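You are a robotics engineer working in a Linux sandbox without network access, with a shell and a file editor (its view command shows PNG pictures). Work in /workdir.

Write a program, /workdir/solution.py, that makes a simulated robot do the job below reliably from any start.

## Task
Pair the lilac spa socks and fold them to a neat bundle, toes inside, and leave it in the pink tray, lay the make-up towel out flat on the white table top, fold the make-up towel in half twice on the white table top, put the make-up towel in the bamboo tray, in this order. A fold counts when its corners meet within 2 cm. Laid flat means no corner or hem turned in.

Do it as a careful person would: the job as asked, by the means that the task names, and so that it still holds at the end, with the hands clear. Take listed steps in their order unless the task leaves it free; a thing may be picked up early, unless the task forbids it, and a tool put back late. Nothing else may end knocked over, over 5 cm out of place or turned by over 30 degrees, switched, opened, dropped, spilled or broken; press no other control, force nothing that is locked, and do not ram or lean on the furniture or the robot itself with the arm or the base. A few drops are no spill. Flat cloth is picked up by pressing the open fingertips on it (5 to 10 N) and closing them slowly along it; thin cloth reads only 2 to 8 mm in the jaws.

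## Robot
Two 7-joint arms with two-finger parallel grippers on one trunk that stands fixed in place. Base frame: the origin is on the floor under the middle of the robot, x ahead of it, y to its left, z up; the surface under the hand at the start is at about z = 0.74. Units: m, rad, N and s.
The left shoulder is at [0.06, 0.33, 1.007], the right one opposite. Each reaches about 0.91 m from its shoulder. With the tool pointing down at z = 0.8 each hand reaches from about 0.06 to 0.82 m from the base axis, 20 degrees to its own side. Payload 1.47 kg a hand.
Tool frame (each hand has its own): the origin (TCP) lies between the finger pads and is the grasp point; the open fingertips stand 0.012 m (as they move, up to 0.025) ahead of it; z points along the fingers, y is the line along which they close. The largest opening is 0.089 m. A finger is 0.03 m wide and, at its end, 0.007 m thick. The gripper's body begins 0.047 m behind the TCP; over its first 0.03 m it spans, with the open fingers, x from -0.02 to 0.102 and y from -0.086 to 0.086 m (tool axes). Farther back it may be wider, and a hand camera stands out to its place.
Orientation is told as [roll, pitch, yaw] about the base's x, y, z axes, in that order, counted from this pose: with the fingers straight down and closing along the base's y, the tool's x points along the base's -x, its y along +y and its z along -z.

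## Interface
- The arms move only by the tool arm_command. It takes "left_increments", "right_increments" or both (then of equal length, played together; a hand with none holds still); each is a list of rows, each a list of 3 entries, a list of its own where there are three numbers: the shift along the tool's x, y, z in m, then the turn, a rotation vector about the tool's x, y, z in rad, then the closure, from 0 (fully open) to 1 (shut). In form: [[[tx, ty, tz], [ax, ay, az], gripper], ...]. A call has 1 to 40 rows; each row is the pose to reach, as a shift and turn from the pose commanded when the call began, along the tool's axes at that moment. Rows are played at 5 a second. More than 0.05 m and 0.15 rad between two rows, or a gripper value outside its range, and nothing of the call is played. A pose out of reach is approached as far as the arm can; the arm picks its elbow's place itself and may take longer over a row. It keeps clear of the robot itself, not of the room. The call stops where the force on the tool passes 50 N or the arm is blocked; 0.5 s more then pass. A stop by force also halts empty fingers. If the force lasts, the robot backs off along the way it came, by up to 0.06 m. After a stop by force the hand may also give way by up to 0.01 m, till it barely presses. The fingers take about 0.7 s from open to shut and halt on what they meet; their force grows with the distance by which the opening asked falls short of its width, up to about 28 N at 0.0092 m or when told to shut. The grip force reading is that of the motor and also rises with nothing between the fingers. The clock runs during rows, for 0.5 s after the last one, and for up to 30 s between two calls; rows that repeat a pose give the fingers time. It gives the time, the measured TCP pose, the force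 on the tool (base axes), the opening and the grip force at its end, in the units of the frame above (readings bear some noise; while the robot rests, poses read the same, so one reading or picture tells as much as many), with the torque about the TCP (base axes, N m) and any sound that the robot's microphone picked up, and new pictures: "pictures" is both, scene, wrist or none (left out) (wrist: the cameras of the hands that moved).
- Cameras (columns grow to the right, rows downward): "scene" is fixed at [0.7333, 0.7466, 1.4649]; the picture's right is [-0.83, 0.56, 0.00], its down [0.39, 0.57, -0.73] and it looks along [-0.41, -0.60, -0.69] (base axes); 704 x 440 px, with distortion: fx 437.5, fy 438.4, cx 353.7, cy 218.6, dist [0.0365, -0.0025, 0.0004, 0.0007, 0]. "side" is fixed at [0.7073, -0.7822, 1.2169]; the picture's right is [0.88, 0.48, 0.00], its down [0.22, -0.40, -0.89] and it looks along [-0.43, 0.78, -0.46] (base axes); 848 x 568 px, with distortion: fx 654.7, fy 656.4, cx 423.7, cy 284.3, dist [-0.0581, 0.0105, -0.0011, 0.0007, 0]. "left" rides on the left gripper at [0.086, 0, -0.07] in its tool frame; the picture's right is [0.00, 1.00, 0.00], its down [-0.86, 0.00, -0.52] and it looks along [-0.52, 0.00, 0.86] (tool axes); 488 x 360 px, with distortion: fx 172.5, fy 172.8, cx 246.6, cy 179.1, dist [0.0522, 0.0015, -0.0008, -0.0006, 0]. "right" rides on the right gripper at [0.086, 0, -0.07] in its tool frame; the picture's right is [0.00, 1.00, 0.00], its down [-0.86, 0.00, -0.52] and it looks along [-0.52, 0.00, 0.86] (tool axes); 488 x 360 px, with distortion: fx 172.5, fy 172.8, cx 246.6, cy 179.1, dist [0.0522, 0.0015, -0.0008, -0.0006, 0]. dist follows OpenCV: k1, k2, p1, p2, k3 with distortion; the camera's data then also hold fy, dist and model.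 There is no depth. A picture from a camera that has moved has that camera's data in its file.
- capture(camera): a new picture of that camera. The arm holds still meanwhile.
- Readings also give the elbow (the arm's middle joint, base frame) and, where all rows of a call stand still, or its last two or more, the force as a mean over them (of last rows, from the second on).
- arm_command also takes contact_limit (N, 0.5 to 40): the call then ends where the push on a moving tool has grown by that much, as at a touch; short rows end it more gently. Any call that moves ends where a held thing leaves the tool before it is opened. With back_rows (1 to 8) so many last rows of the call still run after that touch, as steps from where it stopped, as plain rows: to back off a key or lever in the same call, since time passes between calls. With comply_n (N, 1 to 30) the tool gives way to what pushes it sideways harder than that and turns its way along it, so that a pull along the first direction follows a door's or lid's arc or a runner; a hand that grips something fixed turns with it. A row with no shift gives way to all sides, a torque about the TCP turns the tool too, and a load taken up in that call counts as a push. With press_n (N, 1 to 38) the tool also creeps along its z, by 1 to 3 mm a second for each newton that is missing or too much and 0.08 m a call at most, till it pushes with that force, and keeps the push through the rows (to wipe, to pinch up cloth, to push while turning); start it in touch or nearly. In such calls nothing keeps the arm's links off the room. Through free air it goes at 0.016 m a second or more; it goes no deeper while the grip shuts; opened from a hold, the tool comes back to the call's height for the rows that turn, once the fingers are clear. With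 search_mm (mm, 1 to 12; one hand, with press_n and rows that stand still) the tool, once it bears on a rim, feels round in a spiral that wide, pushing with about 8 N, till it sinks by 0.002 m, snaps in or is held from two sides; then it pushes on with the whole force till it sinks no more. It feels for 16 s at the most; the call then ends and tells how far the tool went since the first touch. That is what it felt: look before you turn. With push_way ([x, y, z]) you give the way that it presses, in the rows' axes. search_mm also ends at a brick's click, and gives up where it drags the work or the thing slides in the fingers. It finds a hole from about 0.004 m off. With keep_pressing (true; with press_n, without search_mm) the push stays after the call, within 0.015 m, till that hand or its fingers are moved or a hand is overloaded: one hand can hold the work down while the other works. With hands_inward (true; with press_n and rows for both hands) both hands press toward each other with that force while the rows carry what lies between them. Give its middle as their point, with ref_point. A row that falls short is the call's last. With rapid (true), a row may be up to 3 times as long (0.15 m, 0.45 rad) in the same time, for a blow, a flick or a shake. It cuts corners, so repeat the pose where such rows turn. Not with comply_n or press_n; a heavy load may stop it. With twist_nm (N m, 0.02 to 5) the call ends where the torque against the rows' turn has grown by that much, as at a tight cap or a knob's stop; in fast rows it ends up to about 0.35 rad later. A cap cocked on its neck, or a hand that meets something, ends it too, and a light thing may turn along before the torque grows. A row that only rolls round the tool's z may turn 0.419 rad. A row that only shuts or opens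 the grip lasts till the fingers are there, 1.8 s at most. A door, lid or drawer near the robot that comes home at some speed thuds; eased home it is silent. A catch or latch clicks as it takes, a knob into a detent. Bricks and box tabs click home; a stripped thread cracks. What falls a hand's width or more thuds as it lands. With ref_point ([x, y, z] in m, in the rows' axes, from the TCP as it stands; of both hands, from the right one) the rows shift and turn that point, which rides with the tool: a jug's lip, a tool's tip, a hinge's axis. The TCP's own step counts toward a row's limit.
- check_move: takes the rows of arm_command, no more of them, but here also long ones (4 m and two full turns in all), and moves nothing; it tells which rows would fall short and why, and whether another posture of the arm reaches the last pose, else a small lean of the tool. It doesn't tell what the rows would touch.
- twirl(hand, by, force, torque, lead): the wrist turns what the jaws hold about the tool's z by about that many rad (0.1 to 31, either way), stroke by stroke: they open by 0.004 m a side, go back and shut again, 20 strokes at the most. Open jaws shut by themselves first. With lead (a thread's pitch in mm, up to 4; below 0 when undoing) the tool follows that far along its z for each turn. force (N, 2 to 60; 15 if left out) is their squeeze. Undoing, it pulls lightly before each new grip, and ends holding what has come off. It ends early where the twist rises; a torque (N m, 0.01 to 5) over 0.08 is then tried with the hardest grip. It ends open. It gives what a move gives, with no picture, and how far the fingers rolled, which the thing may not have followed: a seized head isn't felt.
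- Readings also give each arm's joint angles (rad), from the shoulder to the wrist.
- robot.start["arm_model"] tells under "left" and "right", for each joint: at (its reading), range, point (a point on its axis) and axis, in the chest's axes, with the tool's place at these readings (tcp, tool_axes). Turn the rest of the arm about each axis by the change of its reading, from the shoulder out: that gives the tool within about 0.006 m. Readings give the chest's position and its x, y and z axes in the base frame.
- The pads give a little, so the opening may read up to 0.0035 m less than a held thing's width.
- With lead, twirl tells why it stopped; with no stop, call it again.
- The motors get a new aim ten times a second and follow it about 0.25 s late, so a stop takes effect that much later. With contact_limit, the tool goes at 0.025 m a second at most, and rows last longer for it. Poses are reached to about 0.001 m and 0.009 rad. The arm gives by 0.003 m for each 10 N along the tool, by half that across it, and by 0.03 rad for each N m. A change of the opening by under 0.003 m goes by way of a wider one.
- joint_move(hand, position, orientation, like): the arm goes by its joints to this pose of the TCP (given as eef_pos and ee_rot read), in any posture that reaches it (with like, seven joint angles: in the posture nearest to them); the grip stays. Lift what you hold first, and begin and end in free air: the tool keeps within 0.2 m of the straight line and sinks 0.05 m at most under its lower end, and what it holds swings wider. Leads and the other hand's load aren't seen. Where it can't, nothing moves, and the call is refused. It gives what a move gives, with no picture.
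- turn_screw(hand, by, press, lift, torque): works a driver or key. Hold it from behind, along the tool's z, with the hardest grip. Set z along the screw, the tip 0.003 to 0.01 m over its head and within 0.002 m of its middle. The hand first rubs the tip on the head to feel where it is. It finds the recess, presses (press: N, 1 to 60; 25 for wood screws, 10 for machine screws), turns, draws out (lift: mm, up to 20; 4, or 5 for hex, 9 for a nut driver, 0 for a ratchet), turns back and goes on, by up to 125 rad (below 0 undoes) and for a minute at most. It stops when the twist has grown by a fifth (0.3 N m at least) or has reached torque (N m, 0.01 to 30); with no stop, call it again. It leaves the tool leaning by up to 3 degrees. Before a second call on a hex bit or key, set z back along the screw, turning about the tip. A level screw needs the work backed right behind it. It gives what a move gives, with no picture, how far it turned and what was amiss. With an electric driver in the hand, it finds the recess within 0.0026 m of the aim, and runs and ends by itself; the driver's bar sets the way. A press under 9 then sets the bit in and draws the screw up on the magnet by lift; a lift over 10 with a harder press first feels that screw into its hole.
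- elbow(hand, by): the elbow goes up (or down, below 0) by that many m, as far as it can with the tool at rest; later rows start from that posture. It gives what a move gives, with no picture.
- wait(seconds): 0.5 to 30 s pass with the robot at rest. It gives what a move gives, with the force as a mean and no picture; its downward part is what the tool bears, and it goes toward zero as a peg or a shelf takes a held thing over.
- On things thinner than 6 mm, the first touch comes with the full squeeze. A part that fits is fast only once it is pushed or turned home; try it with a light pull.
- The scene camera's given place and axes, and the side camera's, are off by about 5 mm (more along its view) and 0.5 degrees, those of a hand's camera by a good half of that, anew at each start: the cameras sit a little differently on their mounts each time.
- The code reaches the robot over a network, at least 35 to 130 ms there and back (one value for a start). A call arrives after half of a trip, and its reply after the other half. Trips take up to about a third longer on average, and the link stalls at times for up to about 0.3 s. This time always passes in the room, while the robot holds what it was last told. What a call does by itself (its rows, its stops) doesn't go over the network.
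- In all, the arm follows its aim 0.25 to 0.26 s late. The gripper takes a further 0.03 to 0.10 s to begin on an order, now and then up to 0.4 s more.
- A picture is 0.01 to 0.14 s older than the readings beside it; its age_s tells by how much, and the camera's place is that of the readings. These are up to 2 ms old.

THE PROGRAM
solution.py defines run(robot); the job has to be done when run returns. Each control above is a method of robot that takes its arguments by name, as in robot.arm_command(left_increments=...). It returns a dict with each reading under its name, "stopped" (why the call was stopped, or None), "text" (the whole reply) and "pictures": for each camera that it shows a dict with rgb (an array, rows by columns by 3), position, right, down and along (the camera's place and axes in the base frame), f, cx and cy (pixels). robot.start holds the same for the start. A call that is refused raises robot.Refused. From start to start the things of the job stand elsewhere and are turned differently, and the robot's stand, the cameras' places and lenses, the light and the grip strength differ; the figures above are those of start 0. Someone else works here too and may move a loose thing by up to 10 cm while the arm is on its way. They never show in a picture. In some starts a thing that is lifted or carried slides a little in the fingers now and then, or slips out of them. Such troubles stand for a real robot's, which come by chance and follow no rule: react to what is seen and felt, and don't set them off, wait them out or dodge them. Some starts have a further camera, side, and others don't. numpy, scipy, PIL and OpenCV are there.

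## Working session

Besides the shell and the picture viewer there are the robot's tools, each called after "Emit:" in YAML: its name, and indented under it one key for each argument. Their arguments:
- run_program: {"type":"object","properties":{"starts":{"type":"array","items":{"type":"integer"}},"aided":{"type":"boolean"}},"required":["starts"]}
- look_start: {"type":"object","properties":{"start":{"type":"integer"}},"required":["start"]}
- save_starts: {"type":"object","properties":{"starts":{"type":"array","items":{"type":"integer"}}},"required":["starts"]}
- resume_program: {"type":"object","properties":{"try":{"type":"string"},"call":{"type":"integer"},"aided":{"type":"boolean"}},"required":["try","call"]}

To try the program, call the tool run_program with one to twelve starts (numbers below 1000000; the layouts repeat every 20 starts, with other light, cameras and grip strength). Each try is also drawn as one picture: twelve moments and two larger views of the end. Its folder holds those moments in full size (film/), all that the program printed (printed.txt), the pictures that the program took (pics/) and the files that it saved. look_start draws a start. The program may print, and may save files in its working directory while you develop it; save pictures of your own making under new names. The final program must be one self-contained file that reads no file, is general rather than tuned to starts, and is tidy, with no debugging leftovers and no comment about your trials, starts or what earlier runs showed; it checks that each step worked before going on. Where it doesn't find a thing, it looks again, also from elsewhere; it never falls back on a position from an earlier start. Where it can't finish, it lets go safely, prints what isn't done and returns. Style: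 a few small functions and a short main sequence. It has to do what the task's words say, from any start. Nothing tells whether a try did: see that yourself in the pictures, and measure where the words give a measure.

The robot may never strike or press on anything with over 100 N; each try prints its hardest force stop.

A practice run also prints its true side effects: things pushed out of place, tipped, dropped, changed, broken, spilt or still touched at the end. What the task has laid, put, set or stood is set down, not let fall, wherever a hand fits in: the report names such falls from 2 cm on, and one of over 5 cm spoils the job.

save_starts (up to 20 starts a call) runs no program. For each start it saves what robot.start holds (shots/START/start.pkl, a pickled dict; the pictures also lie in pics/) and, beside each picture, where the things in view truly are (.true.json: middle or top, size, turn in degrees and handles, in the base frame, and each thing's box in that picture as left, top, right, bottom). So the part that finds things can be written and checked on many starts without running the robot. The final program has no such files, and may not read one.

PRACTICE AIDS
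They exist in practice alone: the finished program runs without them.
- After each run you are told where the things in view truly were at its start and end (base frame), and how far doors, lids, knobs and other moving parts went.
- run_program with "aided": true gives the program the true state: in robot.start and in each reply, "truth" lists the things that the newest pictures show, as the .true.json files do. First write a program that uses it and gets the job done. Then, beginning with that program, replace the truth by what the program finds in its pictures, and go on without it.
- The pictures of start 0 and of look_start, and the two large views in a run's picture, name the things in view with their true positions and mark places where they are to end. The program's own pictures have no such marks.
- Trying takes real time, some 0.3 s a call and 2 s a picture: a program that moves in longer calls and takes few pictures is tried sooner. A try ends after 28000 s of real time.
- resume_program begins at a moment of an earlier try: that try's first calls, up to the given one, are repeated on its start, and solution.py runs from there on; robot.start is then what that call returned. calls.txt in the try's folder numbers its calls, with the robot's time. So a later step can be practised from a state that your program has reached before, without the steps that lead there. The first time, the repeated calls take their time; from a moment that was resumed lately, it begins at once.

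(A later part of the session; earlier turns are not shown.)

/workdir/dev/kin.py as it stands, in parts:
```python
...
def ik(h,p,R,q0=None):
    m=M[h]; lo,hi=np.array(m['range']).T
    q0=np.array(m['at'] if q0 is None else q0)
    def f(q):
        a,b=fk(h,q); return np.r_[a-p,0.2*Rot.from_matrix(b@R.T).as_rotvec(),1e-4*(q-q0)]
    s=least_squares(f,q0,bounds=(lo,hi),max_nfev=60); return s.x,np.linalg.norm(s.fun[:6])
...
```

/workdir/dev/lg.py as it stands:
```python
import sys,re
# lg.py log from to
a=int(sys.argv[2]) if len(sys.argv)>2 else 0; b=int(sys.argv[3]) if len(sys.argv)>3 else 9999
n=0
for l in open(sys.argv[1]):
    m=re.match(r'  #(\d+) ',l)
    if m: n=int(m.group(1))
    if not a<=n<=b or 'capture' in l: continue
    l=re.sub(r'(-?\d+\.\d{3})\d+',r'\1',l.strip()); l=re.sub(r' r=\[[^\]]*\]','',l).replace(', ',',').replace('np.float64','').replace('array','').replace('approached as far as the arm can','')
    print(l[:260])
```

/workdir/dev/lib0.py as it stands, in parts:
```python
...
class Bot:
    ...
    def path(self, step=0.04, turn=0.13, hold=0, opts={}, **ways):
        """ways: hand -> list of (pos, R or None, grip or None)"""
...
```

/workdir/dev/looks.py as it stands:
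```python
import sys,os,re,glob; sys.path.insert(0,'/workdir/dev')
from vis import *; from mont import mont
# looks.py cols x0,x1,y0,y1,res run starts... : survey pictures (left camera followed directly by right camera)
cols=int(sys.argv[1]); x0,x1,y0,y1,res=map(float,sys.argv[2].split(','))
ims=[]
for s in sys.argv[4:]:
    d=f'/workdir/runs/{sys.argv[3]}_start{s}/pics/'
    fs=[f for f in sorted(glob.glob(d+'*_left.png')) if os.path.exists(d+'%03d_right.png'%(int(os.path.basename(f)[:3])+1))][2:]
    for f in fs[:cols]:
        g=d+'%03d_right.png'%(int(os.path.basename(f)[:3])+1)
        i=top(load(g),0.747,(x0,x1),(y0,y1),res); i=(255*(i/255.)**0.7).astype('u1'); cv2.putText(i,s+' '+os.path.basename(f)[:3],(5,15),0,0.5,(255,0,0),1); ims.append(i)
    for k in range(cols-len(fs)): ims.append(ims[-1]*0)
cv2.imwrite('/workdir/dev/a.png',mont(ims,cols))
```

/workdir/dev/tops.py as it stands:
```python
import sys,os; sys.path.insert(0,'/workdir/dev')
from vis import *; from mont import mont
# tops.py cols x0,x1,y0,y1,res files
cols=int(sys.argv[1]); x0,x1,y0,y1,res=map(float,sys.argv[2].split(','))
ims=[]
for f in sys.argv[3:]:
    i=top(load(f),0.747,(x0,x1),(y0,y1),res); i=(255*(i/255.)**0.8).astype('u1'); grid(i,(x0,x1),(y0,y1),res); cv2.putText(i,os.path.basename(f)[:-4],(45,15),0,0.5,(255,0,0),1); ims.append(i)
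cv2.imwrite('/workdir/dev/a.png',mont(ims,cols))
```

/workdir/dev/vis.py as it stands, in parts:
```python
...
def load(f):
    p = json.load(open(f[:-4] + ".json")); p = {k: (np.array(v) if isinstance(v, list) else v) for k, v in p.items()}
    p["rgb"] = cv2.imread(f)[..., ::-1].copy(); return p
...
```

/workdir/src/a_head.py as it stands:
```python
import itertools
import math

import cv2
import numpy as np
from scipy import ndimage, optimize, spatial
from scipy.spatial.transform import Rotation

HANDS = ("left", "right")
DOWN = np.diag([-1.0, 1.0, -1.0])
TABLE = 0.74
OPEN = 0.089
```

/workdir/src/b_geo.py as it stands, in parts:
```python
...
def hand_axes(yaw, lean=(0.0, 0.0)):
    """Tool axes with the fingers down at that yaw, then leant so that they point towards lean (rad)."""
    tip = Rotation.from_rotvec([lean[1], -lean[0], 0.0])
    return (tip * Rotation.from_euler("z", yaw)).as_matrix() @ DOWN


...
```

```bash
cd /workdir; python3 dev/looks.py 6 0.22,0.72,-0.46,0.30,0.0028 009 0 2 12 17 28 32 34 39
```

```text
(no output)
```

View /workdir/dev/a.png

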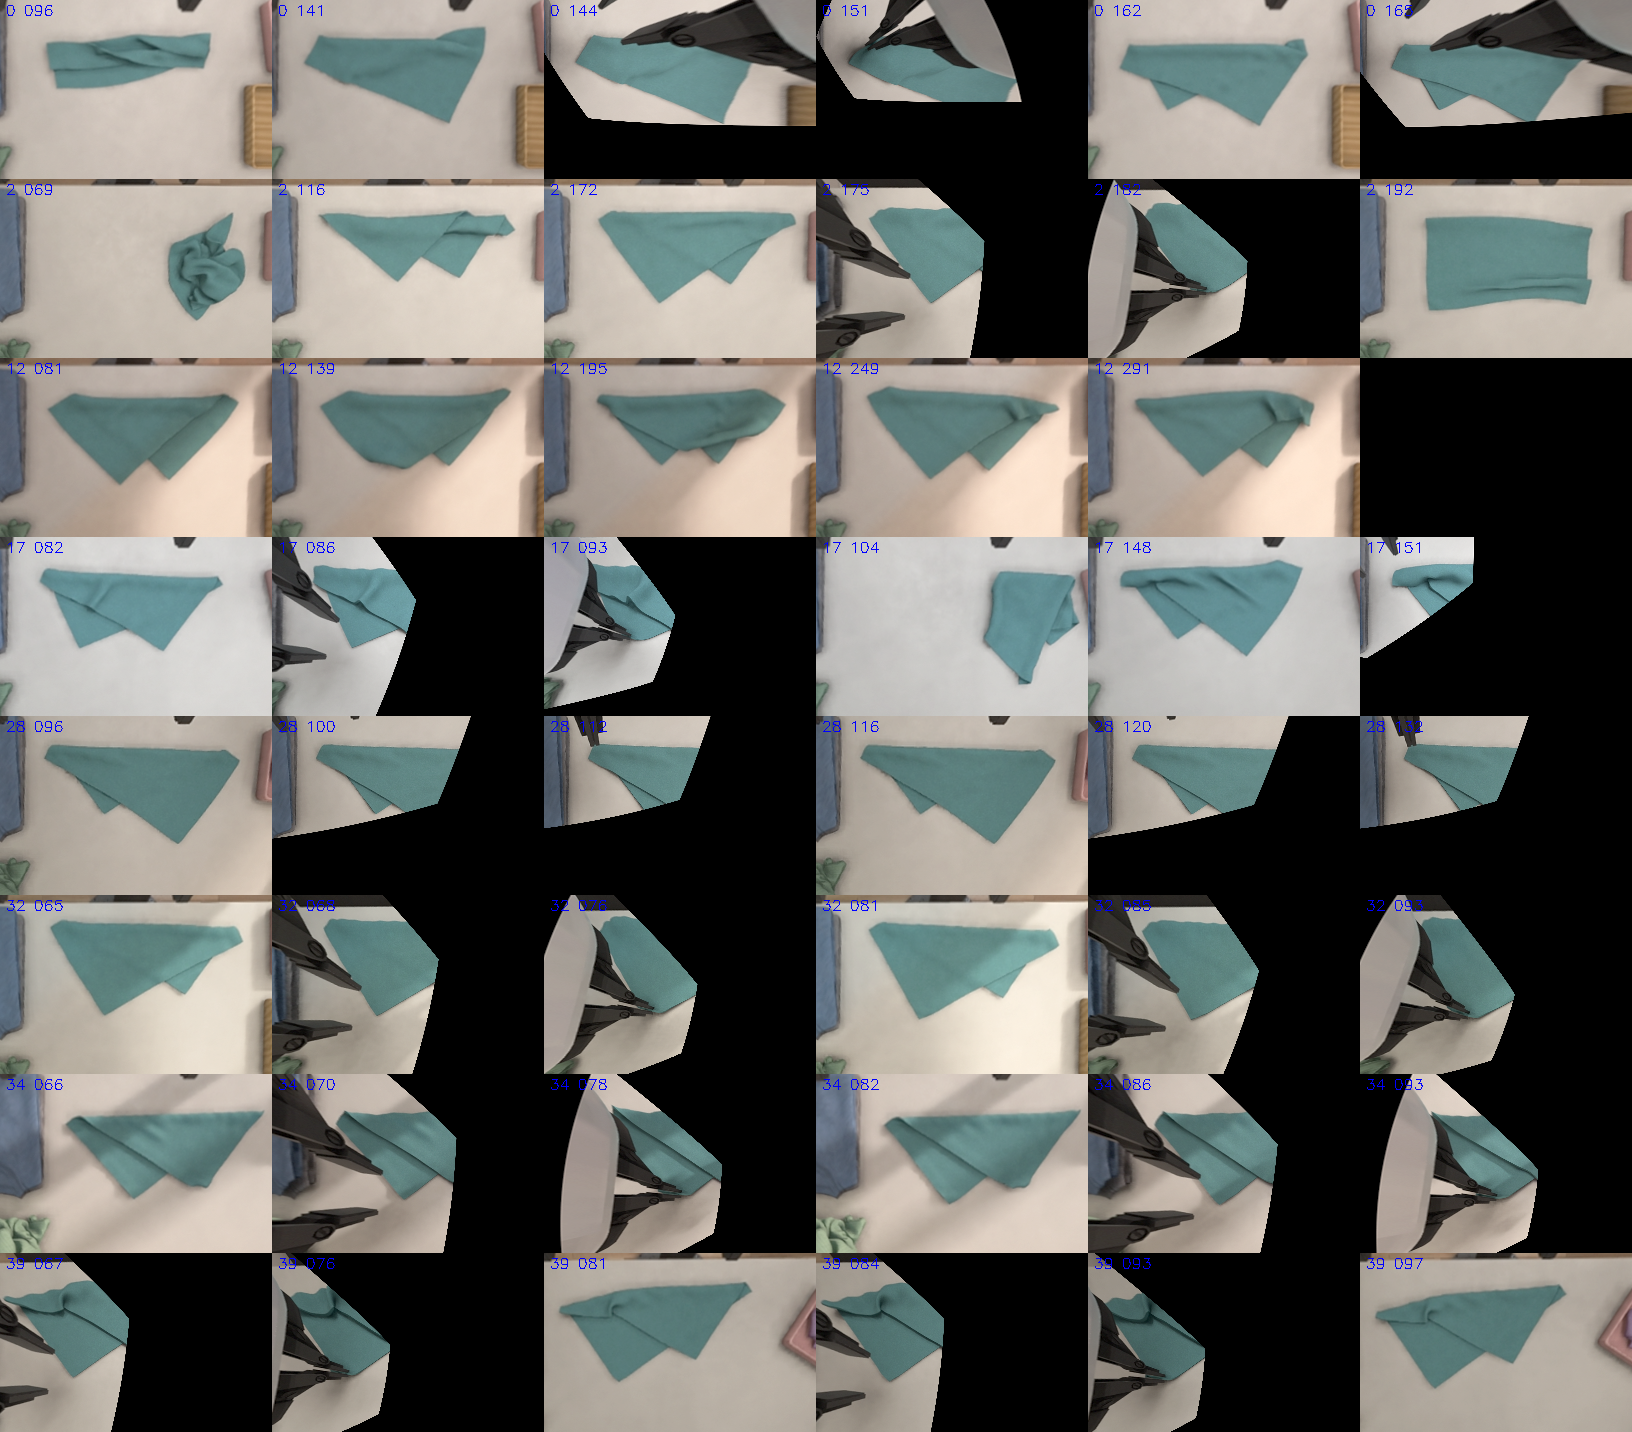

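```bash
cd /workdir; cat > dev/t_q6.py <<'E'
import sys; sys.path.insert(0,'dev')
exec(open('src/a_head.py').read()+open('src/b_geo.py').read()+open('src/e_arms.py').read())
import kin
for z in (0.77,0.87,1.1,1.46):
  for l in ((-0.3,0,0.3) if z<1.2 else (0.9,1.1,1.3)):
    out=[]
    for r in (0.18,0.22,0.26,0.3,0.35,0.4,0.5,0.6):
        q,e=kin.ik('left',np.array([0.06+r,0.33,z]),hand_axes(math.pi,(l,0)),[0,0,0,2.2,0,0.5,0])
        out.append(f"{r}:{q[5]:.2f}/{q[3]:.1f}"+('!' if e>0.001 else ''))
    print(z,l,*out)
E
python3 dev/t_q6.py; python3 dev/lg.py runs/009_start28/log.txt 62 78 | cut -c1-220; python3 dev/lg.py runs/009_start17/log.txt 64 80 | cut -c1-200; python3 -c "
import pickle;d=pickle.load(open('shots/0/start.pkl','rb'));print([k for k in d])"
```

```text
0.77 -0.3 0.18:0.80/3.0 0.22:0.75/2.9 0.26:0.75/2.7 0.3:0.78/2.6 0.35:0.83/2.4 0.4:0.90/2.2 0.5:1.07/1.8 0.6:1.33/1.2
0.77 0 0.18:1.15/3.2 0.22:0.47/3.1 0.26:0.43/3.0 0.3:0.39/2.9 0.35:0.42/2.7 0.4:0.47/2.5 0.5:0.61/2.1 0.6:0.79/1.7
0.77 0.3 0.18:-0.21/3.2 0.22:-0.20/3.1 0.26:0.06/3.0 0.3:-0.09/3.0 0.35:-0.08/2.9 0.4:-0.02/2.7 0.5:0.11/2.4 0.6:0.28/2.0
0.87 -0.3 0.18:1.33/2.9 0.22:1.24/2.7 0.26:1.14/2.6 0.3:1.12/2.5 0.35:1.13/2.3 0.4:1.17/2.1 0.5:1.29/1.7 0.6:1.54/1.1
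0.87 0 0.18:1.38/3.1 0.22:1.19/3.0 0.26:0.96/2.9 0.3:0.83/2.8 0.35:0.79/2.6 0.4:0.79/2.4 0.5:0.86/2.1 0.6:1.01/1.6
0.87 0.3 0.18:1.86/3.2! 0.22:1.54/3.2 0.26:0.83/3.1 0.3:0.54/3.0 0.35:0.40/2.9 0.4:0.37/2.7 0.5:0.40/2.4 0.6:0.51/2.0
1.1 -0.3 0.18:1.94/2.2 0.22:1.88/2.2 0.26:1.84/2.1 0.3:1.81/2.0 0.35:1.80/1.8 0.4:1.82/1.6 0.5:1.95/1.1 0.6:2.08/0.4!
1.1 0 0.18:1.75/2.4 0.22:1.67/2.3 0.26:1.60/2.3 0.3:1.54/2.2 0.35:1.49/2.1 0.4:1.47/1.9 0.5:1.50/1.6 0.6:1.67/1.0
1.1 0.3 0.18:1.59/2.6 0.22:1.46/2.5 0.26:1.36/2.5 0.3:1.27/2.4 0.35:1.18/2.3 0.4:1.12/2.2 0.5:1.07/1.9 0.6:1.13/1.5
1.46 0.9 0.18:1.62/1.5 0.22:1.54/1.5 0.26:1.47/1.5 0.3:1.40/1.5 0.35:1.33/1.5 0.4:1.28/1.4 0.5:1.24/1.1 0.6:1.42/0.4!
1.46 1.1 0.18:1.35/1.8 0.22:1.26/1.8 0.26:1.18/1.8 0.3:1.10/1.8 0.35:1.02/1.8 0.4:0.95/1.7 0.5:0.86/1.5 0.6:0.87/1.1
1.46 1.3 0.18:1.08/2.0 0.22:0.98/2.0 0.26:0.89/2.0 0.3:0.80/2.0 0.35:0.70/2.0 0.4:0.62/1.9 0.5:0.51/1.8 0.6:0.49/1.5
LOWEST 62331 len 0.524 tip [ 0.403 -0.055  0.938] slice [ 0.400 -0.049  0.958] [0.056 0.172 0.016]
#63 [135.8|9] arm 5  R p=[0.398,-0.150,0.954] F=[-0.1,-0.2,0.2] w=0.088 g=0.0
#64 [143.1|28] arm 8  R p=[0.400,-0.046,0.951] F=[0.5,-1.0,1.0] w=0.004 g=8.4
#65 [146.5|22] arm 14  L p=[0.449,0.109,1.190] F=[0.8,-0.2,-0.3] w=0.003 g=27.7 R p=[0.45,-0.19,1.089] F=[-0.2,0.2,-1.1] w=0.004 g=7.8
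#66 [150.4|25] arm 17  L p=[0.500,0.192,1.140] F=[0.0,0.0,0.5] w=0.003 g=27.7 R p=[0.500,-0.291,1.141] F=[-0.1,0.1,0.3] w=0.004 g=7.9
#67 [152.6|10] arm 12 {'contact_limit': 2} L p=[0.499,0.219,1.140] F=[0.0,-2.4,-0.3] w=0.003 g=27.7 R p=[0.501,-0.319,1.140] F=[-0.1,2.7,0.4] w=0.004 g=9.0 stopped in row 7 (right hand): the force on the tool changed by 
SPAN 0.538
#68 [155.3|14] arm 11  L p=[0.719,0.213,1.090] F=[0.0,-0.6,0.6] w=0.003 g=28.0 R p=[0.719,-0.314,1.088] F=[0.1,0.5,-0.3] w=0.004 g=27.4
#69 [160.7|29] arm 19  L p=[0.370,0.214,0.774] F=[-0.2,0.1,0.3] w=0.003 g=28.0 R p=[0.371,-0.312,0.777] F=[0.6,1.0,0.1] w=0.003 g=27.6
#71 [163.1|9] arm 7  L p=[0.356,0.230,0.874] F=[0.2,0.4,-0.4] w=0.03 g=0.0 R p=[0.356,-0.329,0.877] F=[-0.4,-0.6,-0.1] w=0.030 g=0.0
#72 [167.1|5] arm 13  L p=[0.420,0.141,1.178] F=[-0.1,-0.2,0.7] w=0.088 g=0.1 R p=[0.419,-0.198,1.179] F=[0.1,0.3,-1.1] w=0.088 g=0.1
LOOK 74 0.083 [([0.334,-0.334],105),([0.49,-0.169],104),([0.574,0.037],105),([0.347,0.207],102)]
EDGE
#75 [170.7|4] arm 14  L p=[0.526,0.070,0.964] F=[-0.7,-0.1,0.0] w=0.058 g=0.1 R p=[0.357,-0.294,0.958] F=[-0.6,0.3,-0.2] w=0.058 g=0.0 left hand out of reach,: row 10 (row 10: joint 6,7 at its end (1 is at the shoulder);
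#78 [172.8|2] arm 8  L p=[0.526,0.068,0.956] F=[0.5,0.5,1.0] w=0.082 g=0.0 R p=[0.354,-0.3,0.932] F=[0.0,1.0,0.0] w=0.083 g=0.0 left hand out of reach,: row 1 (row 1: joint 6,7 at its end (1 is at the shoulder); short by
#64 [149.9|4] arm 12  L p=[0.346,0.158,0.870] F=[-0.2,-0.1,-0.3] w=0.046 g=0.0 R p=[0.526,-0.236,0.867] F=[0.1,-0.7,0.2] w=0.045 g=0.0
#67 [151.6|2] arm 5  L p=[0.348,0.151,0.777] F=[0.6,0.1,-0.2] w=0.046 g=0.1 R p=[0.518,-0.233,0.774] F=[-0.3,-0.6,0.5] w=0.045 g=0.1
#68 [153.0|3] arm 4 {'press_n': 6} L p=[0.348,0.150,0.77] F=[-0.3,0.1,3.3] w=0.046 g=0.2 R p=[0.518,-0.233,0.767] F=[-1.3,-0.6,5.4] w=0.046 g=0.7
#69 [154.3|4] arm 4 {'press_n': 6} L p=[0.349,0.150,0.769] F=[-2.1,-0.4,5.0] w=0.046 g=0.7 R p=[0.518,-0.233,0.767] F=[-0.9,-1.4,5.8] w=0.046 g=1.8
#70 [156.5|7] arm 8 {'press_n': 6} L p=[0.351,0.129,0.771] F=[0.4,2.2,5.7] w=0.004 g=8.2 R p=[0.500,-0.226,0.768] F=[0.8,-0.3,5.1] w=0.002 g=24.0
#71 [157.5|4] arm 2  L p=[0.350,0.129,0.783] F=[0.1,-0.6,-0.5] w=0.004 g=7.5 R p=[0.498,-0.227,0.779] F=[0.1,0.3,-0.6] w=0.002 g=23.8
#74 [161.4|12] arm 12  L p=[0.497,0.077,1.14] F=[0.2,0.1,-1.0] w=0.004 g=7.2 R p=[0.499,-0.277,1.140] F=[0.3,-0.5,0.6] w=0.001 g=22.0
#75 [163.9|9] arm 23 {'contact_limit': 2} L p=[0.499,0.118,1.140] F=[0.1,0.7,-1.0] w=0.004 g=6.6 R p=[0.498,-0.320,1.139] F=[0.4,-0.4,-0.7] w=0.000 g=13.1 stopped in row 9 (right hand): the held thing
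SPAN 0.439
#76 [167.4|12] arm 11  L p=[0.280,0.112,1.090] F=[0.5,0.8,0.3] w=0.004 g=7.0 R p=[0.28,-0.314,1.088] F=[-0.3,0.3,-0.2] w=0.000 g=13.2
#77 [171.5|22] arm 17  L p=[0.619,0.115,0.775] F=[-0.7,-0.2,0.3] w=0.004 g=7.1 R p=[0.620,-0.311,0.778] F=[0.3,0.0,-0.3] w=0.000 g=13.3
#79 [173.9|8] arm 7  L p=[0.635,0.129,0.874] F=[-0.8,0.5,0.9] w=0.030 g=0.2 R p=[0.635,-0.327,0.877] F=[0.5,-0.6,0.0] w=0.03 g=0.1
#80 [177.3|5] arm 10  L p=[0.421,0.141,1.183] F=[0.7,-1.0,0.4] w=0.088 g=0.1 R p=[0.422,-0.200,1.181] F=[1.1,-0.7,0.6] w=0.088 g=0.1
['stopped', 'text', 'time', 'left_eef_pos', 'left_ee_rot', 'left_force', 'left_ft_torque', 'left_width', 'left_gripper_force', 'left_joint angles', 'left_elbow', 'right_eef_pos', 'right_ee_rot', 'right_force', 'right_ft_torque', 'right_width', 'right_gripper_force', 'right_joint angles', 'right_elbow', 'chest position', 'chest axes', 'pictures', 'arm_model']
```

```bash
cd /workdir; python3 dev/tops.py 3 0.26,0.70,-0.38,0.22,0.0011 $(ls runs/009_start0/pics/*right.png | tail -1) $(ls runs/009_start17/pics/*right.png | tail -1) $(ls runs/009_start32/pics/*right.png | tail -4 | head -1); grep QUAD runs/009_start{0,17}/log.txt
```

```text
runs/009_start0/log.txt:QUAD [[0.34200000762939453, 0.12300000339746475], [0.34200000762939453, -0.32899999618530273], [0.628000020980835, -0.32499998807907104], [0.628000020980835, 0.11999999731779099]] [0.286, 0.452, 0.286, 0.445] 0.0093
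runs/009_start17/log.txt:QUAD [[0.3400000035762787, 0.11999999731779099], [0.35899999737739563, -0.3199999928474426], [0.6430000066757202, -0.3199999928474426], [0.6320000290870667, 0.13099999725818634]] [0.292, 0.441, 0.284, 0.452] 0.0106
```

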